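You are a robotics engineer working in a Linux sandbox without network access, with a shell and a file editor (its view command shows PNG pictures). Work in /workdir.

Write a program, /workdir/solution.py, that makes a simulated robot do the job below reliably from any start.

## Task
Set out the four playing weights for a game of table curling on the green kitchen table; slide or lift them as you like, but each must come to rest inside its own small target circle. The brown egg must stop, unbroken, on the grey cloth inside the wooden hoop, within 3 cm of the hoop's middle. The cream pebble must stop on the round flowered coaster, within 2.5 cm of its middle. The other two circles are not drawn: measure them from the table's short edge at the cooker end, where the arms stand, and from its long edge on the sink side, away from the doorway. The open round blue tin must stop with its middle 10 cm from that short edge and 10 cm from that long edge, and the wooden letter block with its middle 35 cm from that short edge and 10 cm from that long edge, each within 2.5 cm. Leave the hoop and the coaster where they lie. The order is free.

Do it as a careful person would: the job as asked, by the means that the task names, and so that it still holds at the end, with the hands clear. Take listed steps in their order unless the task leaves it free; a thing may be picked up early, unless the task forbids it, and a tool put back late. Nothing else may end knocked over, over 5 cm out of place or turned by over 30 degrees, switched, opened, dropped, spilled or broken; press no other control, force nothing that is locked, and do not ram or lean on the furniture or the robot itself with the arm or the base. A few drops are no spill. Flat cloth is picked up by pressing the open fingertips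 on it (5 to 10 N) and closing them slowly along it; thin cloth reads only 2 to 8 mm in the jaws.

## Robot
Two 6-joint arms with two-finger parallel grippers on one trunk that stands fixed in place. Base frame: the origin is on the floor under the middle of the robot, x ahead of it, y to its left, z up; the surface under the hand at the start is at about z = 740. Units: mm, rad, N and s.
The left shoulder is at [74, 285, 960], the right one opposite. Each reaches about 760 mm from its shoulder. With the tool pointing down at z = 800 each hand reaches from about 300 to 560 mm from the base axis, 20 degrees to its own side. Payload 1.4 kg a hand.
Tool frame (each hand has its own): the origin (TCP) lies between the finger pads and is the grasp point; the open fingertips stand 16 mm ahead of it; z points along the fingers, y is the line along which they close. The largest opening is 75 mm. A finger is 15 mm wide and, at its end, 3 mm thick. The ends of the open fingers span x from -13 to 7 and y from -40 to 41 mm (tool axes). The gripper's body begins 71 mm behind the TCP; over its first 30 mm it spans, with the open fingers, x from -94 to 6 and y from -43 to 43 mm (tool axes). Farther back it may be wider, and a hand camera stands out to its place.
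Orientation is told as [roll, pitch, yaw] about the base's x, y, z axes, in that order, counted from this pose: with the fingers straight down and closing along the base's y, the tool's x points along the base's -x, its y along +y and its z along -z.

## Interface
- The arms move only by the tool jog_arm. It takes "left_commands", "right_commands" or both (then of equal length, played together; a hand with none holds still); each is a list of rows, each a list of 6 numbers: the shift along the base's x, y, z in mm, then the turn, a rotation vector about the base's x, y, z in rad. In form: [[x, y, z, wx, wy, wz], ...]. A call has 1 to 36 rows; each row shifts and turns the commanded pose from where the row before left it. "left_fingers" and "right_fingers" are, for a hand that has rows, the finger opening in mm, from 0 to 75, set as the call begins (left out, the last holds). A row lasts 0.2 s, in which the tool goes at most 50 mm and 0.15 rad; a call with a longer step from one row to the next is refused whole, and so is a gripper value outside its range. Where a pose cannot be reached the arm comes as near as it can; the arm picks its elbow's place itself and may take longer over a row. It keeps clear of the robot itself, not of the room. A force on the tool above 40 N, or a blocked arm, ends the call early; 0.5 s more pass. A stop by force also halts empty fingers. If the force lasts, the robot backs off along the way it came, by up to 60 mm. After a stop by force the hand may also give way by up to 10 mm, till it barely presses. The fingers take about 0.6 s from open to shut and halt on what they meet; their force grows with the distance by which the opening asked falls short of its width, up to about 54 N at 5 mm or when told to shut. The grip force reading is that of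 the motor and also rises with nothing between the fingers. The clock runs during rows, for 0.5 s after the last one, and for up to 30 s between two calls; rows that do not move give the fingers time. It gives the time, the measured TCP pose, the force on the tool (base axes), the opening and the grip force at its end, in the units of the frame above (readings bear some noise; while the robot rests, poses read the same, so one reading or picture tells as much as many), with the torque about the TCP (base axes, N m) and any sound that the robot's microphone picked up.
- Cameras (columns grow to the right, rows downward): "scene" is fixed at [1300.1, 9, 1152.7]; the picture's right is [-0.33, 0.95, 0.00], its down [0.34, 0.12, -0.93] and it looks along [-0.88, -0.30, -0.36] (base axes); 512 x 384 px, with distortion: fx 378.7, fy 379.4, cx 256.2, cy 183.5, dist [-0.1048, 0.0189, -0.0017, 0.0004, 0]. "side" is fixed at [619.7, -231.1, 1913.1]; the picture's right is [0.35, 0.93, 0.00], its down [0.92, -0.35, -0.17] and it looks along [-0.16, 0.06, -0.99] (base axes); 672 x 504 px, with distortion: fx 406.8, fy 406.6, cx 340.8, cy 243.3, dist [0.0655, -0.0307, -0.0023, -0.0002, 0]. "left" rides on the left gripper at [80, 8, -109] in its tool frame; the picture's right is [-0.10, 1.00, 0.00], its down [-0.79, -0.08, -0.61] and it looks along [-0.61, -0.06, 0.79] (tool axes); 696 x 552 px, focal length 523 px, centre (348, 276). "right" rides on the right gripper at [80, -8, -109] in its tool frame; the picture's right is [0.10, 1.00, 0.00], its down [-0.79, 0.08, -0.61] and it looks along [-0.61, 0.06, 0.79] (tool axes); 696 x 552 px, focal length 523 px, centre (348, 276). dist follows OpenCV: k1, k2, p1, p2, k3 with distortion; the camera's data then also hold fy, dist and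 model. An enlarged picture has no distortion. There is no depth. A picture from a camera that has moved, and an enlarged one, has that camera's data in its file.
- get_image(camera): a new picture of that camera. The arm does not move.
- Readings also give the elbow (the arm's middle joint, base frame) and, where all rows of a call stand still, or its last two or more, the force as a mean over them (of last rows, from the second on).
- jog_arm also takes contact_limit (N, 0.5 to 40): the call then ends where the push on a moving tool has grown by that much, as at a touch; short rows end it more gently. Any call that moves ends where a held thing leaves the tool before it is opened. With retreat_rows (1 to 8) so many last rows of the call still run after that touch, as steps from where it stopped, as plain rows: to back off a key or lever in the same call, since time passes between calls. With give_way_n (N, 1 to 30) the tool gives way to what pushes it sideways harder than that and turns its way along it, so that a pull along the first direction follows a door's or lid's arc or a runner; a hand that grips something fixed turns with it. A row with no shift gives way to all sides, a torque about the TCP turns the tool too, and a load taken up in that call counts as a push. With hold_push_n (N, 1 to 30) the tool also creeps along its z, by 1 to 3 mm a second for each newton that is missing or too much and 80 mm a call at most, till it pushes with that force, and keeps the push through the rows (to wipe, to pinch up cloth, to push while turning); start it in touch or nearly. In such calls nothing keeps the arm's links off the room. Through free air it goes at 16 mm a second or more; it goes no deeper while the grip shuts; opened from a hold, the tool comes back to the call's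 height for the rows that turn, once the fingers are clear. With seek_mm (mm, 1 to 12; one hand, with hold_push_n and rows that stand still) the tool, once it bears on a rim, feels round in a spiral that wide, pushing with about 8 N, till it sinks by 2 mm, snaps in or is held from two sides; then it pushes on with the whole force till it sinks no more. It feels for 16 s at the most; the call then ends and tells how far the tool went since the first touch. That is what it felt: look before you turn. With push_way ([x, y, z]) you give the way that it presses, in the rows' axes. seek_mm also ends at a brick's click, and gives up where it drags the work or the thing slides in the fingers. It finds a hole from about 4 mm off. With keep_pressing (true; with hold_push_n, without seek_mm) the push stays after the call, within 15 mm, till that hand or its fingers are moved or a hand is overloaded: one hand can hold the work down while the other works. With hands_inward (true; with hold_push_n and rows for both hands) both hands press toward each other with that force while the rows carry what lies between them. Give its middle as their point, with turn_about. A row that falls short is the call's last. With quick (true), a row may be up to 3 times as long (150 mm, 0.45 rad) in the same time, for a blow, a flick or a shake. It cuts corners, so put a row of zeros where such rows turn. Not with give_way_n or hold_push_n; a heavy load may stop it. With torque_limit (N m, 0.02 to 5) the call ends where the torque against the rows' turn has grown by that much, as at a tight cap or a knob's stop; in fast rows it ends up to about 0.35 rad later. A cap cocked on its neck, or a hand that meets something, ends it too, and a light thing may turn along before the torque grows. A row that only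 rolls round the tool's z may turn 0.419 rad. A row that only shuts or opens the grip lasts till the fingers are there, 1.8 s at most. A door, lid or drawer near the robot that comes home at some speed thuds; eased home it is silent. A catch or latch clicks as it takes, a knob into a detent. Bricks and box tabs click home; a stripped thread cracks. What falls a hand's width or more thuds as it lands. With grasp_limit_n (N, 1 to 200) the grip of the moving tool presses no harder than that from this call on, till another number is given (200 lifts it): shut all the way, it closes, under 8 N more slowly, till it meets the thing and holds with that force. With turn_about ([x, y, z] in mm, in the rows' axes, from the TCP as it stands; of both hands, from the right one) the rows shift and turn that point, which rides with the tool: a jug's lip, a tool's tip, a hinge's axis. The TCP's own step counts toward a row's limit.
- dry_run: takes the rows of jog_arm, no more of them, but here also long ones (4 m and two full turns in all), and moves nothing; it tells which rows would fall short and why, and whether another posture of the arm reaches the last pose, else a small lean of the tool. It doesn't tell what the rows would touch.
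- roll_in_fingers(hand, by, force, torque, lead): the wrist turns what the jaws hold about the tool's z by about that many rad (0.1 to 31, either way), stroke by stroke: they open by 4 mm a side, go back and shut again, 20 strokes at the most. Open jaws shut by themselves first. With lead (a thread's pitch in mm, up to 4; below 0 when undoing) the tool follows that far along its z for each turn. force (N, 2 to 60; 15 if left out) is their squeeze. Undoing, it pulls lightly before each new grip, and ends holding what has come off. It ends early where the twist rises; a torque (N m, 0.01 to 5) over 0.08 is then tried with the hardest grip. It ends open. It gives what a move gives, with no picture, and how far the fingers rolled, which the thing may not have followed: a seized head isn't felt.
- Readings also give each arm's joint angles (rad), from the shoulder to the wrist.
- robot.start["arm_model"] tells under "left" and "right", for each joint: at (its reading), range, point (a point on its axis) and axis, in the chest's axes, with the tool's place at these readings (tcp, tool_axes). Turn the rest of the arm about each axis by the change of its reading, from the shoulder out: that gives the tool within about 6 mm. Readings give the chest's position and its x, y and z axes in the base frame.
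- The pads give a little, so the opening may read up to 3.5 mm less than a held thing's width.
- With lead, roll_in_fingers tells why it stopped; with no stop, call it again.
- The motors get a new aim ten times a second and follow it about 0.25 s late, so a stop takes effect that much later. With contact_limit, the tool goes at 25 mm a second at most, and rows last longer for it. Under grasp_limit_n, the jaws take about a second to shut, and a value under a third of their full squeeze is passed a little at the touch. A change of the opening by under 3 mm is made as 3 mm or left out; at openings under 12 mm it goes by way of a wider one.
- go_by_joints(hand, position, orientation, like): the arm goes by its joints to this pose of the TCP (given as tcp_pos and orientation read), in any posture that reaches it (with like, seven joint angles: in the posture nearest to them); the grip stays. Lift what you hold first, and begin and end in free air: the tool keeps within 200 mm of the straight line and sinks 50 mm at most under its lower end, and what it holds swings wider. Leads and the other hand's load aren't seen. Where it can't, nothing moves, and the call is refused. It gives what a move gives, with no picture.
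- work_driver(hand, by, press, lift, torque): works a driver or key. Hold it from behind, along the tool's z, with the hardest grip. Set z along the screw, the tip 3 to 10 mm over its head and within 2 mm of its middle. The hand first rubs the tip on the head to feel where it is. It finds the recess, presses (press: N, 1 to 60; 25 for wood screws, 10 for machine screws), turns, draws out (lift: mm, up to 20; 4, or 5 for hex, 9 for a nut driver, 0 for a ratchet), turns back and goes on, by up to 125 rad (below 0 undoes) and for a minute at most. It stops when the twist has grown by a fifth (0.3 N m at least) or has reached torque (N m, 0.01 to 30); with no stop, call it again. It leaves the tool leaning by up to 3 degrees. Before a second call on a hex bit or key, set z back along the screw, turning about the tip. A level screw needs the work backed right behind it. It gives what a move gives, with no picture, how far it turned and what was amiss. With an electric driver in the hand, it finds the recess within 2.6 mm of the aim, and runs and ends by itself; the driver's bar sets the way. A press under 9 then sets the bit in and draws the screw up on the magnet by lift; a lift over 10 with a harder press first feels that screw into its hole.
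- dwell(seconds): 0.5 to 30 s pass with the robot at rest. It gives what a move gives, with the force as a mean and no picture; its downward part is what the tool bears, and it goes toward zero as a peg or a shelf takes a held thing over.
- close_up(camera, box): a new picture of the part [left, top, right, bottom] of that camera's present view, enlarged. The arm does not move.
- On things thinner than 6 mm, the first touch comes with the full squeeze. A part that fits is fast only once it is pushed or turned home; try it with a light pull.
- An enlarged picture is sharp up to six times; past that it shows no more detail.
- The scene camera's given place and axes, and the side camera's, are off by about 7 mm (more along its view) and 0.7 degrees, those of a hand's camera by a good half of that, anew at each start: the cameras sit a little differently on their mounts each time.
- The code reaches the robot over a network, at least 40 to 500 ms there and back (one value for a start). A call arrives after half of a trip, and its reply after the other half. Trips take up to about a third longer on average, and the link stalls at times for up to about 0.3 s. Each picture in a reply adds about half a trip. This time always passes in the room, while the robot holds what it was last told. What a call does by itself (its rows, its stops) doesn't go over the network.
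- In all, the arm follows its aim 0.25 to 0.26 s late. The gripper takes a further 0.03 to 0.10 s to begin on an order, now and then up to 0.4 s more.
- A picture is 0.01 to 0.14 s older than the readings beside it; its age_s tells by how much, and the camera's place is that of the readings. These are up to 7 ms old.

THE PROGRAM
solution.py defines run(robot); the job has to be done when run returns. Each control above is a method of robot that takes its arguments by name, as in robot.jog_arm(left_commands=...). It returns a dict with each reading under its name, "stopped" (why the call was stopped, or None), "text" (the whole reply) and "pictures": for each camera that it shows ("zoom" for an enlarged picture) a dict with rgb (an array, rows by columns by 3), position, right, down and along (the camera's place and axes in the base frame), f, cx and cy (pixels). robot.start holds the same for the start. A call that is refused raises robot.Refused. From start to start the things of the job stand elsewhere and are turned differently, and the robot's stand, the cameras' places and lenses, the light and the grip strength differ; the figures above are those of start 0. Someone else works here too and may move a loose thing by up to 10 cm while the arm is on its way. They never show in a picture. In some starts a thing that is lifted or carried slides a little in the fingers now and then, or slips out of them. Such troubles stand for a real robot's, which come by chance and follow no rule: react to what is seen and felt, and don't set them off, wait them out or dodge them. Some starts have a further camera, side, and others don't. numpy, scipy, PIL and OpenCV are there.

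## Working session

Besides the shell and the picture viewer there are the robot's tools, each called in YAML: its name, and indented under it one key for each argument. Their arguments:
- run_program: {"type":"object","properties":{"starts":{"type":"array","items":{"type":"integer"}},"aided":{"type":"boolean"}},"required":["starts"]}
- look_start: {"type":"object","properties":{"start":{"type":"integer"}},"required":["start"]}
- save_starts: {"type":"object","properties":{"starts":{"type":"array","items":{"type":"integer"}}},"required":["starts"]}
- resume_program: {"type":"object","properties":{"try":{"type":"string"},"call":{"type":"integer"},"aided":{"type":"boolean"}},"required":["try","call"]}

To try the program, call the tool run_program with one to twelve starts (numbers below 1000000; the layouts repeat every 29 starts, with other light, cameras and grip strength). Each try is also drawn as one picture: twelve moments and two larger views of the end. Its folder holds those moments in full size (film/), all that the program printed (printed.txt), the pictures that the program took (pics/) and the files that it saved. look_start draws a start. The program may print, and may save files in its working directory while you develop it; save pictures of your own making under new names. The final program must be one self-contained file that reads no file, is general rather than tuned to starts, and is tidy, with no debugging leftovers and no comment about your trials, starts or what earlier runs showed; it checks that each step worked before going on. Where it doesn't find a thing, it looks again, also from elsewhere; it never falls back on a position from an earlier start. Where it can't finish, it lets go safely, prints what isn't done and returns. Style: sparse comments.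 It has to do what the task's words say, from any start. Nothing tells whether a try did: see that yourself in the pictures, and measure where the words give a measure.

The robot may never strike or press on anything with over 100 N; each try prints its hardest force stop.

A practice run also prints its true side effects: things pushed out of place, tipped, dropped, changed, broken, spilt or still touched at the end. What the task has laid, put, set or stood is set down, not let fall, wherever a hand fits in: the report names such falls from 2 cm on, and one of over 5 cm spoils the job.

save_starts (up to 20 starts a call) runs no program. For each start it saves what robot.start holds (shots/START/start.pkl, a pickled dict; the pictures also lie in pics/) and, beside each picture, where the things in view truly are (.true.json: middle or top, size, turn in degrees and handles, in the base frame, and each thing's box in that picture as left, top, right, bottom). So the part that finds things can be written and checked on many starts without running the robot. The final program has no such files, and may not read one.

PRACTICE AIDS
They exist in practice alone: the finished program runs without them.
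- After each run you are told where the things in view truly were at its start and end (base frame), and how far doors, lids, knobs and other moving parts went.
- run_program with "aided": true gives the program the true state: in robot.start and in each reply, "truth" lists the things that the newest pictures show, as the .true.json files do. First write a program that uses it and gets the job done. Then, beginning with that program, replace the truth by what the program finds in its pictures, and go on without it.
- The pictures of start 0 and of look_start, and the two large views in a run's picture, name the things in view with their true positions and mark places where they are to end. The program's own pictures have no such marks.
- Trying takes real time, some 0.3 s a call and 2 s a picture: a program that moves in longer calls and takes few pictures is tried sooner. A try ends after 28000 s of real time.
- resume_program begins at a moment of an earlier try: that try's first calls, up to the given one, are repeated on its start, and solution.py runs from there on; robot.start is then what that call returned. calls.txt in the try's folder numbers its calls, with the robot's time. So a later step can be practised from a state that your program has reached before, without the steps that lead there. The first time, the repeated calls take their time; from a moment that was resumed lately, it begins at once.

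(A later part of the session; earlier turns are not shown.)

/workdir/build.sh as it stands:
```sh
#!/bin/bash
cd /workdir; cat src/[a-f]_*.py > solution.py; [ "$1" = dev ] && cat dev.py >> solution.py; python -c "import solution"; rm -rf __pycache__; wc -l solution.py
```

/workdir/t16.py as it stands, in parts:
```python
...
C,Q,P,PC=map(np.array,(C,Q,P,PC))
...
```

```bash
cd /workdir && cat src/e_plan.py
```

```text
# ---------------------------------------------------------------- planning

YAWS = np.radians(np.arange(-180, 180, 10))
LEANS = np.radians([-12, 0, 10, 20, 28, 35, 41, 46, 50, 53, 56])
HOVER = 85.0
CARRY_HEIGHTS = (16.0, 30.0, 58.0)
ROBOT_POSTS = [(160 - 1e5, 0, 1e5, 840), (60, 300, 68, 1050), (60, -300, 68, 1050), (0, 0, 60, 2000)]


def clearance(tcp, axes, balls, posts):
    x, y, z = np.moveaxis(tcp[..., None] + axes @ balls[:, :3].T, -2, 0)
    gaps = np.full(x.shape, 1e3)
    for post_x, post_y, radius, top in posts:
        beside, above = np.hypot(x - post_x, y - post_y) - radius, z - top
        gaps = np.minimum(gaps, np.where((beside > 0) & (above > 0), np.hypot(beside, above), np.maximum(beside, above)))
    return (gaps - balls[:, 3]).min(-1)


def barrier(room, least, ample, price):
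    return np.where(room < least, np.inf, price * ramp(room, ample, least)**2)


class Grip:
    """A way to hold a thing: the arm, its lean, and how far short of the thing's middle."""

    def __init__(self, arm, thing, lean, short):
        self.arm, self.thing, self.lean, self.short = arm, thing, lean, short
        low = thing.height < 30
        self.pad = np.array([-2.0, 0.0, 9.0 if low else 5.0])
        self.level = 11.0 if low else 22.0 + 5 * ramp(lean, 0.88, 0.98)
        self.price = 1.5 * (lean / 0.5)**2 + 4 * ramp(lean, 0.6, 1.0) + (lean < 0) + (short / 6)**2

    def pose(self, xy, yaw, base_z, back=0.0):
        """The tool's pose with the thing there, or drawn back from it."""
        axes = tool_axes(yaw, self.lean)
        tcp = lifted(xy - polar(yaw, self.short), base_z + self.level) - axes @ self.pad
        return tcp - back * tool_axes(yaw, 0.75 * self.lean)[..., 2], axes

    def cost(self, xy, yaw, base_z, posts):
        """The cost of taking or leaving the thing there; infinite where that can't be done."""
        room, gap = np.inf, np.inf
        for back in (HOVER, HOVER / 3, 0.0):
            tcp, axes = self.pose(xy, yaw, base_z, back)
            q = self.arm.joints_for(tcp, axes)
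            room = np.minimum(room, joint_room(q) + 0.04 * back / HOVER)
            gap = np.minimum(gap, clearance(tcp, axes, hand_balls(OPEN), posts))
        over_table = clearance(tcp, axes, BODY_BALLS[:1], [(0, 0, 1e5, TABLE_Z)])
        return (barrier(room, 0.07, 0.25, 4) + barrier(gap, 1, 18, 10) + barrier(over_table, 4, 20, 3)
                + 0.4 * q[..., 5]**2 + q[..., 4]**2)

    def best_pick(self, posts):
        thing = self.thing
        yaws = thing.yaw + YAWS
        skew = np.abs(wrap(YAWS, thing.period)) if thing.period else 0 * YAWS
        if thing.name == "egg":
            skew = np.minimum(skew / 3, 0.3)
        cost = self.cost(thing.xy, yaws, thing.base_z, posts) + barrier(-skew, -0.4, 0, 6)
        cost += sum(10 * ramp(np.abs(wrap(YAWS - yaw, np.pi / 2)), 0.7, 0) for yaw in thing.failed_yaws[-3:])
        return cost.min(), yaws[cost.argmin()]

    def best_place(self, goal, base_z, posts):
        """The cheapest way to leave the thing at the goal, or a little off it."""
        misses = np.vstack([[0, 0], *(polar(bearing(self.arm.base[:2] - goal) + YAWS[::6], far) for far in (5, 10, 15))])
        cost = self.cost(goal + misses[:, None], YAWS, base_z, posts) + (norm(misses)[:, None] / 3)**1.7
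        miss, yaw = np.unravel_index(cost.argmin(), cost.shape)
        return cost.min(), goal + misses[miss], YAWS[yaw]

    def route(self, start, end, table, posts):
        """Poses that carry the thing low and clear of the others; `start` and `end` are (xy, yaw, base_z)."""
        thing, base = self.thing, self.arm.base[:2]
        middle = (start[0] + end[0]) / 2
        vias = np.vstack([middle, middle + Grid((-320, -320), (320, 320), 40).xy.reshape(-1, 2)])[:, None]
        t = np.linspace(0, 1, 31)[:, None]
        xy = (1 - t)**2 * start[0] + 2 * t * (1 - t) * (2 * vias - middle) + t**2 * end[0]
        first, last = (wrap(yaw - bearing(spot - base)) for spot, yaw, _ in (start, end))
        yaw = bearing(xy - base) + first + t[:, 0] * (last - first)
        length = norm(np.diff(xy, axis=1)).sum(1)
        inset = table.inset(xy)
        off_table = ramp(inset.min(1) - min(inset[0, 0], inset[0, -1], 50), 0, -20)
        options = []
        for height in CARRY_HEIGHTS:
            base_z = max(start[2], end[2]) + height
            tcp, axes = self.pose(xy, yaw, base_z)
            gap = clearance(tcp, axes, hand_balls(thing.width), posts)
            for x, y, radius, top in posts:
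                if top > base_z - 10:
                    gap = np.minimum(gap, norm(xy - [x, y]) - radius - norm(thing.body[:, :2]).max())
            ends = np.maximum(ramp(norm(xy - start[0]), 50, 0) * ramp(gap[0, 0], 25, -25),
                              ramp(norm(xy - end[0]), 50, 0) * ramp(gap[0, -1], 25, -25))
            room = joint_room(self.arm.joints_for(tcp, axes))[:, 2:-2].min(1)
            cost = (length / 200 + height / 4 + 40 * off_table + barrier(room, -0.05, 0.15, 20)
                    + 60 * ramp((gap + 50 * ends).min(1), 25, -15)**2)
            options.append((cost.min(), tcp[cost.argmin()], axes[cost.argmin()]))
        return min(options, key=lambda option: option[0])


def is_free(thing, xy, posts, margin):
    reach = norm(thing.body[:, :2]).max() + margin
    return np.all([norm(xy - [x, y]) > radius + reach for x, y, radius, _ in posts], axis=0)


def plan_move(thing, goal, base_z, arms, table, posts):
    """The next leg of a thing's way: its cost, grip, yaw for the pick, and stopover (xy, yaw) if any.

    A stopover serves to change hands or lean, or to wait while the goal is taken.
    """
    shorts = (0, 7, 12, 16, 20, 24) if thing.length > 80 else (0, 6)
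    grips = [Grip(arm, thing, lean, short) for arm in arms for lean in LEANS for short in shorts if lean > 0.6 or not short]
    picks = [grip.best_pick(posts) for grip in grips]
    places = [grip.best_place(goal, base_z, posts)[0] for grip in grips]
    taken = not is_free(thing, goal, [post for post in posts if TABLE_Z + 10 < post[3] < TABLE_Z + 60], 2)
    legs = [(grip.price + pick + place + (np.inf if taken else 0), grip, yaw, None)
            for grip, (pick, yaw), place in zip(grips, picks, places)]
    if min(leg[0] for leg in legs) > 9:
        stops = Grid((200, -600), (750, 600), 35).xy.reshape(-1, 2)
        stops = stops[(table.inset(stops) > 70) & is_free(thing, stops, posts, 25) & (norm(stops - thing.xy) > 60)]
        stops = stops[np.argsort(norm(stops - thing.xy) + norm(stops - goal))[:70], None]
        costs = [grip.cost(stops, YAWS, TABLE_Z, posts) if min(pick, place) < np.inf else np.inf
                 for grip, (pick, _), place in zip(grips, picks, places)]
        onward = np.full((len(stops), len(YAWS)), 60.0)
        for grip, cost, place in zip(grips, costs, places):
            onward = np.minimum(onward, grip.price + cost + place + 60 * taken)
        turns = range(0, len(YAWS), round(thing.period / (YAWS[1] - YAWS[0])) or 1)
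        onward = np.min([np.roll(onward, k, axis=1) for k in turns], axis=0)
        onward += 7 + (norm(stops - thing.xy) + norm(stops - goal) - norm(goal - thing.xy)) / 200
        for grip, cost, (pick, yaw) in zip(grips, costs, picks):
            total = grip.price + pick + cost + onward
            stop, end_yaw = np.unravel_index(total.argmin(), total.shape)
            legs.append((total.min(), grip, yaw, (stops[stop, 0], YAWS[end_yaw])))
    return min(legs, key=lambda leg: leg[0])
```

```bash
cd /workdir && cat src/f_job.py; cat dev.py; cat sm.py; cat tr.sh
```

```text
# ---------------------------------------------------------------- the job

GENTLE = 7.5
SQUEEZE = {"pebble": 45.0, "egg": GENTLE, "tin": 16.0, "block": 20.0}
MASS = {"pebble": 0.3, "egg": 0.06, "tin": 0.06, "block": 0.03}
MATS = {"pebble": "coaster", "egg": "hoop"}
MAT_TOP = {"pebble": TABLE_Z + 4, "egg": TABLE_Z}
CIRCLES = {"tin": (100, 100), "block": (350, 100)}
EDGE_ALLOWANCE = np.array([5.0, 7.0])
WELL_PLACED = {"pebble": 14.0, "egg": 19.0, "tin": 11.0, "block": 11.0}


class Job:
    def __init__(self, robot):
        self.arms = [Arm(robot, side) for side in SIDE]
        self.scene, self.things = SceneCamera(robot), make_things()
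        self.table = self.cloth = None
        self.tries = dict.fromkeys(SQUEEZE, 0)
        self.leeway = dict(WELL_PLACED)

    def known(self, *but):
        return [thing for thing in self.things.values() if thing.xy is not None and thing.name not in but]

    def posts(self, name=None):
        """What a hand must keep clear of while it deals with this thing."""
        return ROBOT_POSTS + [post for thing in self.known(name, MATS.get(name)) for post in thing.posts()]

    def goal(self, name):
        if name in MATS:
            return self.things[MATS[name]].xy, MAT_TOP[name]
        return self.table.place(CIRCLES[name] - EDGE_ALLOWANCE), TABLE_Z

    def miss(self, name):
        xy, goal = self.things[name].xy, self.goal(name)[0]
        return np.inf if xy is None or goal is None else norm(xy - goal)

    # ---- moving the empty hand

    def travel(self, arm, tcp, axes, fingers):
        """Swings the hand over everything on the table to a pose."""
        posts = self.posts() + [(0, 0, 1e5, TABLE_Z + 45)]
        t = np.linspace(0, 1, 21)[1:, None]
        for _ in range(3):
            start, paths = arm.joints(), []
            line = start + t * (inverse(arm.base, *arm.readings_for(tcp, axes)) - start)
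            for rise in (0.0, 0.08, 0.16, 0.3):
                path = forward(arm.base, line - rise * np.sqrt(4 * t * (1 - t)) * np.eye(6)[1])
                paths.append((np.minimum(clearance(*path, hand_balls(OPEN), posts), 35).mean() - 4 * rise, path))
            if arm.follow(zip(*max(paths, key=lambda option: option[0])[1]), 45, fingers):
                break
        return norm(arm.pose()[0] - tcp) < 30

    def park(self, arm):
        """Folds the arm away, out of the scene camera's sight lines."""
        targets = lifted(Grid((300, -300), (700, 300), 100).xy.reshape(-1, 2), TABLE_Z)
        sights = np.linspace(self.scene.place, targets, 40)[..., None, :]
        options = []
        for yaw in np.array([0.75, 1.15, 1.55]) * SIDE[arm.side]:
            pose = lifted(arm.base[:2] + polar(yaw, 250), 980.0), tool_axes(yaw)
            balls = arm.balls(*pose)
            options.append(((norm(sights - balls[:, :3]) < balls[:, 3]).any((0, 2)).mean() + abs(yaw) / 5, pose))
        tcp, axes = min(options, key=lambda option: option[0])[1]
        if norm(arm.tcp - tcp) > 60:
            self.travel(arm, tcp, axes, None)

    def visit(self, arm, tcp, axes, fingers):
        self.park(self.arms[1 - self.arms.index(arm)])
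        return self.travel(arm, tcp, axes, fingers)

    def face(self, arm, spot, roll, distance):
        """Brings the hand's camera to bear on a spot of the table; tells whether that worked."""
        axes = tool_axes(bearing(spot - arm.base[:2]) + roll, LEANS[1:])
        tcp = lifted(spot, TABLE_Z) - axes @ [30 - 0.42 * distance, 0, distance]
        possible = ((joint_room(arm.joints_for(tcp, axes)) > 0.08) & (tcp[:, 2] > TABLE_Z + 125)
                    & (clearance(tcp, axes, hand_balls(0), self.posts()) > 15))
        return possible.any() and self.visit(arm, tcp[possible][0], axes[possible][0], 0)

    # ---- looking

    def look(self, arm, held=None):
        """A hand view fitted to the cloth; the arm learns from it."""
        view = HandView(arm, *arm.shoot())
        if held:
            view = view.without([held.posed(held.body)], 25)
        bare = view.without([thing.posed(thing.body) for thing in self.known()], 12)
        if self.cloth.fit(bare):
            arm.calibration.learn(bare.posture, bare.error)
            view.set_error(arm.calibration.expect(view.posture)[0])
        return view

    def overview(self):
        around = polar(YAWS[::9], 110)
        spots_seen = [thing.xy + around for thing in self.known("mug", "bowl")]
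        return self.scene_view(lifted(np.vstack(spots_seen + [self.table.place([250, 250]) + around]), TABLE_Z))

    def scene_view(self, points):
        view = self.scene.view(points)
        view.mask_balls(np.vstack([arm.balls(*arm.pose()) for arm in self.arms]))
        return view

    def locate(self, thing, views, radius=np.inf, ignore_under=0.0):
        """Finds a thing at its last place, or else within `radius` of it; tells whether it was found."""
        partner = {**MATS, **{mat: name for name, mat in MATS.items()}}.get(thing.name)
        if thing.height < 10:
            views = [view.without([other.posed(other.body) for other in self.known("hoop", "coaster")]) for view in views]
        likeness, xy, yaw = thing.search(views, [] if thing.xy is None else [thing.xy])
        found = likeness > thing.enough * (0.7 if likeness and norm(xy - thing.xy) < 12 else 1)
        if likeness < thing.enough * 1.15 and radius:
            allowed = self.table.inset(ROOM.xy) > 0.25 * thing.width
            if thing.xy is not None:
                allowed &= norm(ROOM.xy - thing.xy) < radius
            for other in self.known(thing.name, partner, "mug"):
                allowed &= norm(ROOM.xy - other.xy) > other.width / 2
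            other = thing.search(views, thing.hints(views, ROOM, allowed, 16 if thing.name in ("pebble", "mug") else 5))
            hidden = thing.xy is not None and not thing.in_sight(views)
            if other[0] > max(1.15 * likeness, thing.enough + 0.07 * hidden):
                found, xy, yaw = True, *other[1:]
        if not found:
            return False
        if thing.xy is None or norm(xy - thing.xy) > ignore_under:
            thing.xy, thing.yaw = xy, thing.yaw + wrap(yaw - thing.yaw, thing.period or 1e-9)
        if thing.name in MATS:
            thing.base_z = MAT_TOP[thing.name] if self.miss(thing.name) < self.things[partner].width / 2 else TABLE_Z
        return True

    def check_others(self, thing, views):
        """Looks whether any of the other things has been moved."""
        others = self.known(thing.name, "bowl")
        places = [other.xy for other in others]
        for other in others:
            self.locate(other, views, 130, ignore_under=15)
        return any(other.xy is not xy for other, xy in zip(others, places))

    def scan(self, arm, middle):
        """Pictures all round a point above the table, and two of its far part."""
        way = middle - arm.base[:2]
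        hub = lifted(arm.base[:2] + polar(bearing(way), np.clip(norm(way), 300, 380)), 950.0)
        shots = []
        for roll in np.linspace(1.85, -1.85, 5) * SIDE[arm.side]:
            self.visit(arm, hub, tool_axes(bearing(way) + roll), 0)
            shots.append(arm.shoot())
        for swing in np.array([-0.15, 0.3]) * SIDE[arm.side]:
            if self.face(arm, arm.base[:2] + polar(bearing(way) + swing, 590), 0.0, 230):
                shots.append(arm.shoot())
        arm.eye = fit_mount([picture for picture, _ in shots], arm.eye, arm.eye_axes)
        return [HandView(arm, *shot) for shot in shots]

    def survey(self):
        """Maps the cloth, measures the table and finds the things; tells whether the table was made out."""
        for arm in self.arms:
            self.park(arm)
        green = self.scene.green_points()
        if (norm(green[:, :2]) < 750).sum() < 100:
            green = lifted(Grid((200, -400), (750, 400), 50).xy.reshape(-1, 2), TABLE_Z)
        middle = green[norm(green[:, :2]) < 750, :2].mean(0)
        scene, taken = self.scene_view(green), []
        for spread in (90, 280, -60):
            for arm in self.arms:
                taken += self.scan(arm, middle + [0, spread * SIDE[arm.side]])
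            scene.place, scene.axes = self.scene.place, self.scene.axes
            fitted = align(scene, taken)
            if all(sum(view.arm is arm for view in fitted) >= 3 for arm in self.arms):
                self.table = Table([scene, *fitted])
                if self.table.certainty > 6:
                    break
        else:
            return False
        self.scene.place, self.scene.axes = scene.place, scene.axes
        for view in fitted:
            view.arm.calibration.learn(view.posture, view.error)
        views = [scene, *fitted]
        for thing in self.things.values():
            if self.locate(thing, views) and thing.name == "bowl":
                views = [view.without([thing.posed(thing.body * [1, 1, 1.3])]) for view in views]
            for view in views:
                view.cache.clear()
        bodies = [thing.posed(thing.body) for thing in self.known()]
        self.cloth = ClothMap([view.without(bodies, 8) for view in views], self.table)
        return True

    def seek(self, thing):
        """Looks for a thing from above, first where it last was and then all over the table."""
        spots_to_see = self.table.place([(130, 150), (130, 450), (420, 450), (420, 150), (280, 300)])
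        if thing.xy is not None:
            spots_to_see = [thing.xy, *sorted(spots_to_see, key=lambda spot: norm(spot - thing.xy))]
        for spot in spots_to_see:
            arm = min(self.arms, key=lambda arm: abs(norm(spot - arm.base[:2]) - 380))
            views = []
            for roll in (0.0, 0.9, -0.9):
                if self.face(arm, spot, roll, 190):
                    views += [self.look(arm)] if views else [self.overview(), self.look(arm)]
                    if self.locate(thing, views, np.inf if len(views) > 2 else 0):
                        return True
        thing.xy = None
        return False

    # ---- moving a weight

    def withdraw(self, grip):
        """Opens the fingers and draws the hand back."""
        grip.arm.set_fingers(min(max(grip.arm.width, grip.thing.width) + 20, OPEN))
        grip.arm.load = 0.0
        tcp, axes = grip.arm.pose()
        back = -tool_axes(bearing(axes[:, 1]) - np.pi / 2, 0.75 * grip.lean)[:, 2]
        way = max(HOVER - (tcp[2] - TABLE_Z - 25) / back[2], 0)
        grip.arm.settle(tcp + way * back, axes, 20, 20)

    def line_up(self, grip, yaw):
        """Brings the open fingers to just above the thing; tells whether it still lies as planned."""
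        arm, thing = grip.arm, grip.thing
        planned_xy, planned_yaw = thing.xy, thing.yaw
        if not self.visit(arm, *grip.pose(thing.xy, yaw, thing.base_z, HOVER), OPEN):
            return False
        just_above = (thing.height - grip.level + 26 - grip.pad[2]) / np.cos(0.75 * grip.lean)
        tolerance = np.array([4, min((OPEN - thing.width) / 7, 3), 5])
        for _ in range(5):
            view = self.look(arm)
            if not (self.locate(thing, [view], 140) or self.locate(thing, [view, self.overview()], 140)):
                self.withdraw(grip)
                self.seek(thing)
                return False
            if norm(thing.xy - planned_xy) > 20 or (abs(thing.yaw - planned_yaw) > 0.45 and thing.name != "egg"):
                break
            if self.check_others(thing, [view]) and grip.cost(planned_xy, yaw, thing.base_z, self.posts(thing.name)) > 12:
                break
            pose = grip.pose(thing.xy, yaw, thing.base_z, just_above)
            if (np.abs(arm.settle(*pose, 0, 0, tries=0)) < 1.5 * tolerance).all():
                return True
            arm.settle(*pose, 15, tolerance)
            if arm.blocked:
                thing.failed_yaws.append(yaw - thing.yaw)
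                break
        self.withdraw(grip)
        return False

    def take(self, grip, yaw):
        """Lowers the fingers round the thing and shuts them; tells whether it is held."""
        arm, thing = grip.arm, grip.thing
        left = arm.settle(*grip.pose(thing.xy, yaw, thing.base_z), 8, (4, 3, 2), tries=3)
        snug = 0.88 * thing.width
        if left[2] > -6 and abs(left[0]) < 10 and arm.set_fingers(snug, GENTLE) > snug + 1:
            arm.set_fingers(0, SQUEEZE[thing.name])
            if self.holds(grip):
                tcp, axes = arm.pose()
                pad = tcp + axes @ grip.pad
                grip.level, grip.short = pad[2] - thing.base_z, (thing.xy - pad[:2]) @ polar(yaw)
                arm.load = MASS[thing.name]
                return True
        thing.failed_yaws.append(yaw - thing.yaw)
        return False

    @staticmethod
    def holds(grip):
        return 0.7 * grip.thing.width < grip.arm.width < min(grip.thing.length + 12, OPEN - 3)

    def carry(self, grip, start, end):
        """Carries the held thing to just above `end`; tells whether it is still held."""
        arm, thing = grip.arm, grip.thing
        _, tcp, axes = grip.route(start, end, self.table, self.posts(thing.name))
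        arm.settle(tcp[0], axes[0], 10, (8, 8, 4))
        legs = int(norm(np.diff(tcp, axis=0)).sum() // 130) + 1
        for leg in np.array_split(np.arange(1, len(tcp)), legs):
            if self.holds(grip):
                arm.follow([arm.readings_for(tcp[i], axes[i]) for i in leg], 22)
        tcp, axes = arm.pose()
        yaw = bearing(axes[:, 1]) - np.pi / 2
        pad = tcp + axes @ grip.pad
        thing.xy, thing.yaw = pad[:2] + polar(yaw, grip.short), thing.yaw + yaw - start[1]
        thing.base_z = pad[2] - grip.level
        return yaw

    def deliver(self, grip, yaw, stopover):
        """Carries the held thing to its goal or stopover and lowers it till it rests."""
        arm, thing = grip.arm, grip.thing
        start = end = (thing.xy, yaw, thing.base_z)
        self.check_others(thing, [self.overview()])
        for _ in range(3):
            goal, base_z = self.goal(thing.name)
            cost, *spot = grip.best_place(goal, base_z, self.posts(thing.name))
            if not stopover and cost == np.inf:
                break
            end = (*stopover, TABLE_Z) if stopover else (*spot, base_z)
            yaw = self.carry(grip, start, end)
            if not self.holds(grip):
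                return
            view = self.look(arm, thing)
            if stopover:
                break
            if thing.name in MATS:
                mat = self.things[MATS[thing.name]]
                if not self.locate(mat, [view], 0, 6):
                    self.locate(mat, [view, self.overview()], 130, 6)
            self.leeway[thing.name] = WELL_PLACED[thing.name] + min(self.tries[thing.name] + norm(end[0] - goal) / 2, 7)
            if norm(self.goal(thing.name)[0] - goal) < 1 and norm(thing.xy - end[0]) < 25:
                break
            start = (thing.xy, yaw, end[2])
        arm.settle(*grip.pose(end[0], end[1], end[2] + 13), 6, (4, 4, 12), tries=2)
        if self.holds(grip):
            arm.settle(*grip.pose(end[0], end[1], end[2] - 4), 4, (8, 8, 2), tries=3)
        thing.xy = end[0]

    def shift(self, grip, yaw, stopover):
        """One go at moving a weight, ending with a look at where it now lies."""
        thing = grip.thing
        if not self.line_up(grip, yaw):
            return
        if self.take(grip, yaw):
            self.deliver(grip, yaw, stopover)
        self.withdraw(grip)
        thing.base_z = self.goal(thing.name)[1] if self.miss(thing.name) < 45 else TABLE_Z
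        view = self.look(grip.arm)
        if not (self.locate(thing, [view], 140) or self.seek(thing)):
            return
        if thing.name in MATS and not stopover:
            self.locate(self.things[MATS[thing.name]], [view], 0, 6)

    def pending(self):
        return [name for name in SQUEEZE if self.miss(name) > self.leeway[name]]

    def next_leg(self):
        legs = []
        for name in self.pending():
            if self.miss(name) < np.inf and self.tries[name] < 9:
                legs.append(plan_move(self.things[name], *self.goal(name), self.arms, self.table, self.posts(name)))
                if legs[-1][0] < 45 and self.tries[name] < 4:
                    return legs[-1]
        return min((leg for leg in legs if leg[0] < np.inf), key=lambda leg: leg[0], default=None)

    def inspect(self):
        """With the hands clear, makes sure that everything still lies where it was left."""
        for arm in self.arms:
            self.park(arm)
        overview = self.overview()
        for thing in self.known("mug", "bowl"):
            before = thing.xy
            if not self.locate(thing, [overview], 0, ignore_under=16) or thing.xy is not before:
                if thing.name in SQUEEZE or thing.name == "hoop":
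                    self.seek(thing)

    def work(self):
        if not self.survey():
            return
        for _ in range(3):
            for name in (*MATS.values(), *SQUEEZE):
                if self.things[name].xy is None:
                    self.seek(self.things[name])
            while leg := self.next_leg():
                self.shift(*leg[1:])
                self.tries[leg[1].thing.name] += 1
            self.inspect()
            if not self.pending():
                break


def run(robot):
    job = Job(robot)
    job.work()
    for arm in job.arms:
        job.park(arm)
    if job.cloth is None:
        print("Not done: the table's edges could not be made out, so nothing was moved.")
        return
    for name in job.pending():
        miss = job.miss(name)
        print(f"Not done: the {name}", "or its goal was not found." if miss == np.inf else f"is {miss:.0f} mm off its mark.")


# ================================================================ DEV HOOKS (not in the final program)
import pickle, time, functools, traceback
np.set_printoptions(precision=1, suppress=True, linewidth=170)
NAMES=dict(egg='egg',pebble='pebble',block='alphabet block',tin='tin of silver polish',coaster='cork coaster',hoop='darning hoop',mug='mug',bowl='cereal bowl')
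D=dict(T={},job=None,t=0,log=[],views=[],last={})
def say(*a): D['log'].append(f"{D['t']:6.1f} "+' '.join(str(x) for x in a))
def tpos(t): return np.array(t.get('centre',t.get('top')),float)
def true_own(name):
    T=D['T']
    if NAMES[name] not in T or 'kitchen table' not in T: return None
    t=T['kitchen table']; R=about(2,np.radians(t['yaw'])); return ((tpos(T[NAMES[name]])-tpos(t))@R)[:2]*[1,-1]+[427.5,308.5]
class Spy:
    def __init__(s,r): s.r=r; s.start=r.start; s.Refused=r.Refused; s.take(r.start)
    def take(s,rep):
        for t in rep.get('truth') or []:
            o=D['T'].get(t['name'])
            if o and norm(tpos(o)-tpos(t))>4: say('   TRUTH',t['name'],tpos(o),'->',tpos(t),'tilt',t.get('tilt'))
            D['T'][t['name']]=t
        D['t']=rep.get('time',D['t'])
    def __getattr__(s,n):
        def call(**k):
            rep=getattr(s.r,n)(**k); s.take(rep)
            if n=='jog_arm':
                h='left' if 'left_commands' in k else 'right'; rows=np.array(k[h+'_commands']); p=np.array(rep[h+'_tcp_pos'])
                say('      jog',h[0],len(rows),rows[:,:3].sum(0),'went',p-D['last'].get(h,p),'F',rep[h+'_ft_force'],'w',rep[h+'_grip_width'],rep[h+'_gripper_force'],k.get(h+'_fingers',''))
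                D['last'][h]=p
                odd={a:b for a,b in rep.items() if not a.startswith(('left_','right_','chest','time','text','truth','pictures')) and b and 'joints allow' not in a and 'so far' not in a and 'stopped in' not in a}
                if odd: say('   ODD',odd)
            return rep
        return call
def hook(cls,name):
    def deco(f):
        old=getattr(cls,name); setattr(cls,name,lambda *a,**k:f(old,*a,**k))
    return deco
def vid(v):
    if 'id' not in v.__dict__ and id(v.rgb) not in D.setdefault('ids',{}):
        D['ids'][id(v.rgb)]=len(D['views']); D['views'].append(dict(rgb=v.rgb,lens=v.lens,place=v.place,axes=v.axes,free=np.packbits(v.free),uses=[]))
    return D['ids'][id(v.rgb)]
@hook(Thing,'search')
def _(old,s,views,starts):
    r=old(s,views,starts); D.setdefault('sc',[]).append(round(float(r[0]),2)); return r
@hook(Job,'locate')
def _(old,s,th,views,*a,**k):
    D['sc']=[]; b=th.xy; t=time.process_time(); r=old(s,th,views,*a,**k); tr=true_own(th.name); ids=[vid(v) for v in views]
    D.setdefault('locs',[]).append((th.name,ids,b,th.xy,th.yaw,th.base_z,r,tr))
    e='' if tr is None or th.xy is None else (th.xy-s.table.corner)@s.table.axes.T-tr
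    if k.get('ignore_under') and th.xy is b and (r or not th.in_sight(views)): return r
    say('   locate',th.name,'OK' if r else 'FAIL',D['sc'],'views',ids if len(ids)<6 else len(ids),'moved',None if b is None else th.xy-b,'err',e,'yaw %.0f'%np.degrees(th.yaw),'%.1fs'%(time.process_time()-t)); return r
@hook(ClothMap,'fit')
def _(old,s,v):
    e=v.error; D['adj']=[]; r=old(s,v); say('   fit',r,D['adj'],(v.error-e)[:3],np.degrees((v.error-e)[3:])); return r
_adjust=adjust
def adjust(p,s,l):
    e,m=_adjust(p,s,l); D.setdefault('adj',[]).append((int((m<1.5).sum()),len(m),round(float(norm(e)),1))); return e,m
@hook(Job,'survey')
def _(old,s):
    D['job']=s; r=old(s); say('SURVEY',r,D['adj'],s.table and (s.table.size,round(s.table.certainty)),[(len(a.calibration.postures),a.eye,np.degrees(a.calibration.joint_offsets),a.calibration.map_shift) for a in s.arms],'cpu %.0f'%time.process_time()); return r
@hook(Job,'shift')
def _(old,s,g,yaw,stop):
    say('SHIFT',g.thing.name,g.arm.side,'lean %.0f'%np.degrees(g.lean),'short',g.short,'yaw %.0f'%np.degrees(yaw),g.thing.xy,'->',stop or s.goal(g.thing.name)[0])
    old(s,g,yaw,stop); say('DONE',g.thing.name,'miss %.1f'%s.miss(g.thing.name))
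@hook(Job,'take')
def _(old,s,g,yaw):
    r=old(s,g,yaw); say('  TAKE',r,'width',g.arm.width,'left',g.pose(g.thing.xy,yaw,g.thing.base_z)[0]-g.arm.pose()[0]); return r
@hook(Grip,'route')
def _(old,s,a,b,*r):
    o=old(s,a,b,*r); say('  ROUTE cost %.1f'%o[0],'height %.0f'%(o[1][0,2]-s.pose(*a)[0][2]),'length %.0f'%norm(np.diff(o[1],axis=0)).sum()); return o
@hook(Job,'seek')
def _(old,s,th):
    say('SEEK',th.name); r=old(s,th); say('SEEK',th.name,r); return r
@hook(Job,'inspect')
def _(old,s):
    say('INSPECT'); return old(s)
_run=run
def run(robot):
    try: _run(Spy(robot))
    except Exception: traceback.print_exc(); print(traceback.format_exc()[-900:])
    j=D['job']; L=D['log']
    open('trace.txt','w').write('\n'.join(L)+'\n')
    for v in D['views']: v['rgb']=cv2.imencode('.jpg',v['rgb'],[cv2.IMWRITE_JPEG_QUALITY,97,cv2.IMWRITE_JPEG_SAMPLING_FACTOR,cv2.IMWRITE_JPEG_SAMPLING_FACTOR_444])[1]
    pickle.dump(dict(views=D['views'],locs=D.get('locs'),table=j.table and j.table.__dict__),open('views.pkl','wb'))
    G=dict(pebble=true_own('coaster'),egg=true_own('hoop'),tin=np.array([95,93]),block=np.array([345,93]))
    print('TRUE',[None if true_own(n) is None or G[n] is None else round(float(norm(true_own(n)-G[n]))) for n in SQUEEZE],end=' ')
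    print('tries',list(j.tries.values()),'seeks',sum('SEEK' in l for l in L)//2,'fails',sum('FAIL' in l for l in L),'odd',sum('ODD' in l for l in L),'miss',[round(float(j.miss(n)),0) for n in SQUEEZE],'cpu %.0f'%time.process_time(),'mem',__import__('resource').getrusage(0).ru_maxrss//1000)
import sys,re,glob,numpy as np
for pat in sys.argv[1:]:
  for f in sorted(glob.glob(f'/workdir/runs/{pat}*/trace.txt')):
    out=[f.split('/')[-2].split('_')[1]]
    for l in open(f):
        w=l.split()
        if len(w)<2: continue
        if w[1]=='SHIFT': out.append(f"| {w[2][:3]} {w[3][0].upper()}{w[5]}{'s'+w[7] if w[7]!='0' else ''}y{w[9]}{'*' if 'array' in l else ''}")
        elif w[1]=='TAKE': out.append(('w' if w[2]=='True' else 'NO')+w[4].split('.')[0])
        elif w[1]=='SEEK' and len(w)>3: out.append(f'seek-{w[2]}'+'!'*(w[3]=='False'))
        elif w[1]=='ODD': out.append('SLIP' if 'left the tool' in l else 'FORCE' if 'force on' in l else 'reach' if 'stretched' in l else 'ODD:'+l[l.find('{'):][:140])
        elif w[1]=='INSPECT': out.append('| I')
        elif w[1]=='ROUTE' and (float(w[3])>12 or float(w[5])>25): out.append(f'route{w[3]}h{w[5]}')
        elif w[1]=='fit' and w[2]=='False': out.append('nofit')
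        elif w[1]=='locate':
            m=re.search(r'err \[(.*?)\]',l); e=np.linalg.norm(np.array(m[1].split(),float)) if m else 0
            m=re.search(r'moved \[(.*?)\]',l); d=np.linalg.norm(np.array(m[1].split(),float)) if m else 0
            if w[3]=='FAIL' and w[2]!='mug': out.append('f-'+w[2][:3])
            elif w[3]=='OK' and e>(45 if w[2]=='mug' else 14): out.append(f'BAD-{w[2][:3]}{e:.0f}@{w[0]}')
            elif d>20: out.append(f'mv-{w[2][:3]}{d:.0f}')
    print(' '.join(out))
#!/bin/bash
# tr.sh run pattern-from nth lines
awk -v p="$2" -v n="${3:-1}" '$0~p{c++} c>=n' runs/$1/trace.txt | head -${4:-40} | sed -e 's/  */ /g' -e 's/ of silver polish//' -e 's/views //' -e 's/ [0-9.]*s$//' | cut -c1-150
```

```bash
cd /workdir && ls runs | tail -22 | tr '\n' ' '; echo; cat t16.py; echo ------; cat t17.py; echo -----; cat ed.py; tail -40 solution.py
```

```text
014_start2 015_start5 016_start13 016_start18 016_start2 016_start21 016_start22 016_start28 016_start5 016_start8 017_start5 018_start13 018_start2 018_start5 018_start8 019_start17 019_start18 019_start21 019_start22 019_start28 020_start28 020_start5 
from sv import *
np.set_printoptions(precision=0,suppress=True,linewidth=170,formatter={'float':lambda x:'%4.0f'%x})
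L=pickle.load(open('runs/017_start5/L.pkl','rb')); base=np.array([60,-300,960.])
def rd(r): return np.array(r['right_tcp_pos']),Rotation.from_euler('xyz',r['right_orientation']).as_matrix()@tool_axes(0.)
p,R=rd(L[0][1]); Q=[];C=[];P=[];PC=[]
for k,r in L[1:]:
    for row in np.array(k['right_commands']): p=p+row[:3]; R=turn(row[3:])@R
    C.append(inverse(base,p,R)); Q.append(inverse(base,*rd(r))); P.append(rd(r)[0]); PC.append(p)
C,Q,P,PC=map(np.array,(C,Q,P,PC))
if __name__=='__main__':
  print([i for i,(k,r) in enumerate(L[1:]) if 'out of reach' in r['text']])
  for i in list(range(47,66))+list(range(100,110)):
    print(i,'dC',1e3*(C[i]-C[i-1])[:4],'dQ',1e3*(Q[i]-Q[i-1])[:4],'e',1e3*(C[i]-Q[i])[:5],'ep',PC[i]-P[i])
------
from t16 import *
import warnings; warnings.simplefilter('ignore')
np.set_printoptions(precision=2,suppress=True,formatter=None)
def jac(q):
    tcp,axes=forward(base,q); m,t=forward(base,q+1e-4*np.eye(6)); return np.vstack([(m-tcp).T,turn_vector(t@axes.T).T])/1e-4
W=np.array([np.r_[np.array(r['right_ft_force'])/1000,r['right_ft_torque']] for k,r in L[1:]])
E=C-Q; dQ=np.diff(Q,axis=0,prepend=Q[:1])
for i in range(50,62): print(i,(E[i]*1e3)[:4].round(),W[i,:3]*1e3,W[i,3:],-jac(Q[i]).T[:4]@W[i])
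T=np.array([-jac(q).T@(w*[1,1,1,0,0,0]) for q,w in zip(Q,W)])
for sl in (slice(2,46),slice(48,92),slice(95,138)):
  for j in range(3):
    A=np.c_[E[sl,j],np.ones(len(E[sl]))]; c=np.linalg.lstsq(A,T[sl,j],rcond=None)[0]; r=np.corrcoef(E[sl,j],T[sl,j])[0,1]
    up=dQ[sl,j]>0.006; dn=dQ[sl,j]<-0.006; e=E[sl,j]*1e3
    print(j,'K %.0f off %.2f r %.2f'%(c[0]/r,c[1],r),'tau+ %.2f±%.2f tau- %.2f±%.2f  e+ %.0f±%.0f e- %.0f±%.0f'%(T[sl,j][up].mean(),T[sl,j][up].std(),T[sl,j][dn].mean(),T[sl,j][dn].std(),e[up].mean(),e[up].std(),e[dn].mean(),e[dn].std()))
  print('Fz vs lag',np.polyfit((PC-P)[sl,2],W[sl,2]*1e3,1),np.corrcoef((PC-P)[sl,2],W[sl,2])[0,1])
-----
def edit(path,*pairs):
    s=open(path).read()
    for a,b in zip(pairs[::2],pairs[1::2]):
        assert s.count(a)==1,(s.count(a),a)
        s=s.replace(a,b)
    open(path,'w').write(s)
    roots = []
    for group in groups:
        calibration, postures = group[0].arm.calibration, [view.posture for view in group]
        roots.append(np.linalg.cholesky(calibration.covariance(postures, calibration.causes(postures)[:, :-4])))

    def pose_views(errors):
        scene.place = place + errors[:3] * [4, 4, 10] @ axes
        scene.axes = axes @ turn(errors[3:6] * 0.008)
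        rest = errors[6:]
        for group, root in zip(groups, roots):
            for view, error in zip(group, (root @ rest[:len(root)]).reshape(-1, 6)):
                view.set_error(error)
            rest = rest[len(root):]

    views, errors = [*hand_views, scene], np.zeros(6 + 6 * len(hand_views))
    for step, half, reach, tolerance in ((3, 48, 75, 7), (2.5, 36, 30, 4), (1.5, 27, 8, 2)):
        grid = Grid((80, -800), (1100, 800), step)
        patterns = [pattern(view, grid, step) for view in views]
        links = [(views[i], views[j], agreeing(match(patterns[i], patterns[j], grid, half, reach), tolerance, 10))
                 for j in range(len(views)) for i in range(j)]
        links = [link for link in links if len(link[2])]
        if not links:
            return []
        errors, misses = adjust(pose_views, errors, links)
    good = np.split(misses < 2, np.cumsum([len(link[2]) for link in links])[:-1])
    return [view for view in hand_views if sum(ok.sum() for link, ok in zip(links, good) if view in link[:2]) >= 20]

def run(robot):
    np.set_printoptions(precision=0,suppress=True)
    arm=Arm(robot,'left'); ax=tool_axes(-0.3,0.977)
    arm.follow([(lifted(arm.base[:2]+polar(-0.05,560),900),tool_axes(-0.05,0.977))],30)
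    ax=tool_axes(0.0,0.977)
    arm.follow([(lifted(arm.base[:2]+polar(0.0,698),790),ax)],15); arm.jog(np.zeros((5,6)))
    for n in (1,3,8):
        out=[]
        for d in ((0,0,8),(0,0,-8),(0,0,-8),(0,0,8),(6,0,0),(-6,0,0),(0,8,0),(0,-8,0)):
            p=arm.tcp; ok=arm.jog(np.tile(np.r_[np.array(d)/n,0,0,0],(n,1))); z=[arm.tcp[2]-p[2]]
            for k in range(2): arm.jog(np.zeros((1,6))); z.append(arm.tcp[2]-p[2])
            out.append(f"{d}{'' if ok else '!'} {np.array(z)}")
        print(n,round(arm.joints()[2]-ELBOW_BEND,2),' '.join(out))
```

```bash
cd /workdir && cp -r src src_v19 && ./build.sh dev && cat > t18.py <<'E'
from t16 import *
import warnings; warnings.simplefilter('ignore')
E=C-Q; dQ=np.diff(Q,axis=0,prepend=Q[:1])
for sl in (slice(2,46),slice(48,92),slice(95,138)):
  o=[]
  for j in range(6):
    up=dQ[sl,j]>0.004; dn=dQ[sl,j]<-0.004; e=E[sl,j]*1e3
    o.append('%d: %.0f±%.0f / %.0f±%.0f'%(j,e[up].mean(),e[up].std(),e[dn].mean(),e[dn].std()))
  print(' | '.join(o), P[sl].mean(0))
E
python t18.py; ./tr.sh 019_start21 'SHIFT' 1 45
```

```text
1436 solution.py
0: 3±2 / -5±1 | 1: 7±1 / -17±0 | 2: 9±3 / -5±3 | 3: 2±2 / -7±2 | 4: nan±nan / nan±nan | 5: 8±2 / -4±1 [ 408 -337  866]
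0: 3±3 / -4±2 | 1: 9±4 / -21±4 | 2: 15±7 / 5±8 | 3: -4±4 / -15±4 | 4: 6±0 / -5±1 | 5: 6±1 / -4±2 [ 616 -357  862]
0: 5±1 / -3±2 | 1: 12±4 / -12±12 | 2: 6±10 / -6±8 | 3: 8±7 / -4±10 | 4: 7±0 / -2±3 | 5: 7±0 / -4±0 [ 746 -366  876]
 48.3 SHIFT pebble left lean 28 short 0 yaw -86 [543.5 27.4] -> [588.2 322.4]
 81.4 jog r 12 [-246.4 -290.9 49.9] went [-243.5 -294.3 47.1] F [4.0, -1.8, 0.2] w 0.0 43.4 
 86.5 jog l 22 [ 293.4 -410.2 -129.8] went [ 290.7 -408.7 -123.7] F [-13.3, 4.5, -1.6] w 74.9 0.0 75.0
 86.5 fit True [(133, 163, 1.1), (289, 297, 1.2)] [ 0.2 -1.7 -1.8] [0.4 0.1 0. ]
 86.5 locate pebble OK [0.43, 0.42] [15] moved [-0.7 -1.7] err [1.2 2.3] yaw -90
 90.3 jog l 4 [ 2.9 -15.3 -42.1] went [ 2.5 -15. -42. ] F [-3.0, 1.9, 0.5] w 74.9 0.1 
 90.3 fit True [(100, 114, 0.9), (203, 217, 0.8)] [ 0.2 0.8 -0.9] [ 0.1 -0.1 0.1]
 90.3 locate pebble OK [0.33, 0.33] [16] moved [-0.3 -2.1] err [-0.9 2. ] yaw -90
 94.4 jog l 8 [ 0.7 -19.6 -41.4] went [ 0.3 -21.1 -41. ] F [-10.0, 4.7, 1.5] w 74.9 0.1 
 97.1 jog l 2 [0. 0. 0.] went [ 1.2 -0.8 0.1] F [-6.9, 2.4, 1.0] w 59.4 7.0 51.011497412792195
 98.2 jog l 2 [0. 0. 0.] went [-0.1 -0.2 0. ] F [-7.8, 4.8, 1.5] w 59.0 44.8 0
 98.2 TAKE True width 59.0 left [-0.3 -0.2 -0.4]
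 98.2 ROUTE cost 5.5 height 20 length 301
 98.2 TRUTH pebble [543. 27. 762.] -> [535. 31. 762.] tilt 2
 101.0 jog l 3 [-0.3 -0.1 19.5] went [-7.3 3.3 1.9] F [-5.2, 2.1, -2.0] w 59.0 44.3 
 101.0 TRUTH pebble [535. 31. 762.] -> [542. 30. 778.] tilt 1
 102.2 jog l 3 [ 7. -3.4 17.6] went [ 6.4 -0.6 15.9] F [-6.9, 3.1, -3.9] w 59.0 43.9 
 102.2 TRUTH pebble [542. 30. 778.] -> [551. 118. 774.] tilt 2
 104.2 jog l 7 [14.8 95. 0.5] went [11.5 89.6 -4.8] F [13.2, -4.9, -4.2] w 59.0 44.1 
 104.2 TRUTH pebble [551. 118. 774.] -> [568. 218. 780.] tilt 1
 106.2 jog l 7 [ 18.4 103.3 4.2] went [ 17.7 101.4 5. ] F [6.5, -0.8, -3.4] w 59.0 44.5 
 106.2 TRUTH pebble [568. 218. 780.] -> [585. 315. 790.] tilt 1
 108.2 jog l 7 [ 16.6 100. -1.6] went [17.2 97.9 8.5] F [-8.2, -0.6, -1.9] w 59.0 43.9 
 108.2 fit True [(48, 68, 1.5), (105, 115, 1.4)] [ 0.3 -2.3 -1.7] [-0.2 0.4 -0.3]
 108.2 locate coaster FAIL [0.09] [18] moved [0. 0.] err [5.9 3.7] yaw 0
 108.2 locate coaster FAIL [0.05, 0.0] [18, 19] moved [0. 0.] err [5.9 3.7] yaw 0
 108.2 TRUTH pebble [585. 315. 790.] -> [582. 318. 779.] tilt 1
 111.0 jog l 3 [ -0.7 4.2 -11.6] went [ -2.8 3.6 -11. ] F [-3.8, -1.5, -1.3] w 59.0 44.0 
 111.0 TRUTH pebble [582. 318. 779.] -> [586. 319. 765.] tilt 0
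 112.8 jog l 6 [ 2. 0.5 -17.5] went [ 3.9 1. -13.9] F [-4.4, -1.5, -0.6] w 59.0 44.3 
 113.7 jog l 2 [-1.9 -0.5 -3.6] went [1.8 0.3 0.2] F [4.1, -0.3, 1.0] w 59.0 44.2 
 114.7 jog l 2 [-3.7 -0.8 -3.8] went [ 0.1 -0.6 -0.6] F [-3.7, -0.5, 3.9] w 59.0 44.1 
 115.7 jog l 2 [0. 0. 0.] went [1.3 0.2 0.6] F [-1.7, -0.3, 1.0] w 74.9 0.0 75.0
 117.5 jog l 6 [-27.5 -5.4 72.7] went [-23.8 -3.3 64.3] F [5.8, 0.3, -2.0] w 74.9 0.1 
 117.5 fit True [(70, 95, 1.2), (160, 176, 1.2)] [-0.2 1.5 -1.6] [-0.1 0.2 0.2]
 117.5 locate pebble OK [0.43, 0.43] [20] moved [-2.8 -1. ] err [ 4.9 -0.1] yaw 7
 117.5 locate coaster OK [0.22] [20] moved [0. 0.] err [5.9 3.7] yaw 0
 117.5 DONE pebble miss 3.0
 117.5 SHIFT egg right lean 46 short 0 yaw -13 [ 404. -255.7] -> [ 726.6 -194.7]
 122.7 jog l 13 [-319.8 145.6 145.5] went [-320.1 145.6 149.3] F [2.7, 2.1, 1.2] w 74.9 0.1 
 125.3 jog r 10 [ 103.2 236.6 -142.2] went [ 100.1 238.9 -140.2] F [3.5, 0.6, -0.4] w 74.9 0.0 75.0
 125.3 fit True [(65, 75, 1.5), (136, 137, 1.2)] [ 2.5 -1.1 -1.4] [0.1 0.2 0. ]
 125.3 locate egg OK [0.6] [21] moved [0.6 0.8] err [0.6 0.1] yaw -26
 128.5 jog r 4 [ 21.3 -5.6 -30. ] went [ 19.2 -5.5 -30.3] F [-2.7, -0.2, 3.1] w 74.9 0.0 
 128.5 fit True [(50, 59, 0.8), (96, 103, 0.8)] [0.1 1.2 0.3] [0. 0.1 0.2]
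```

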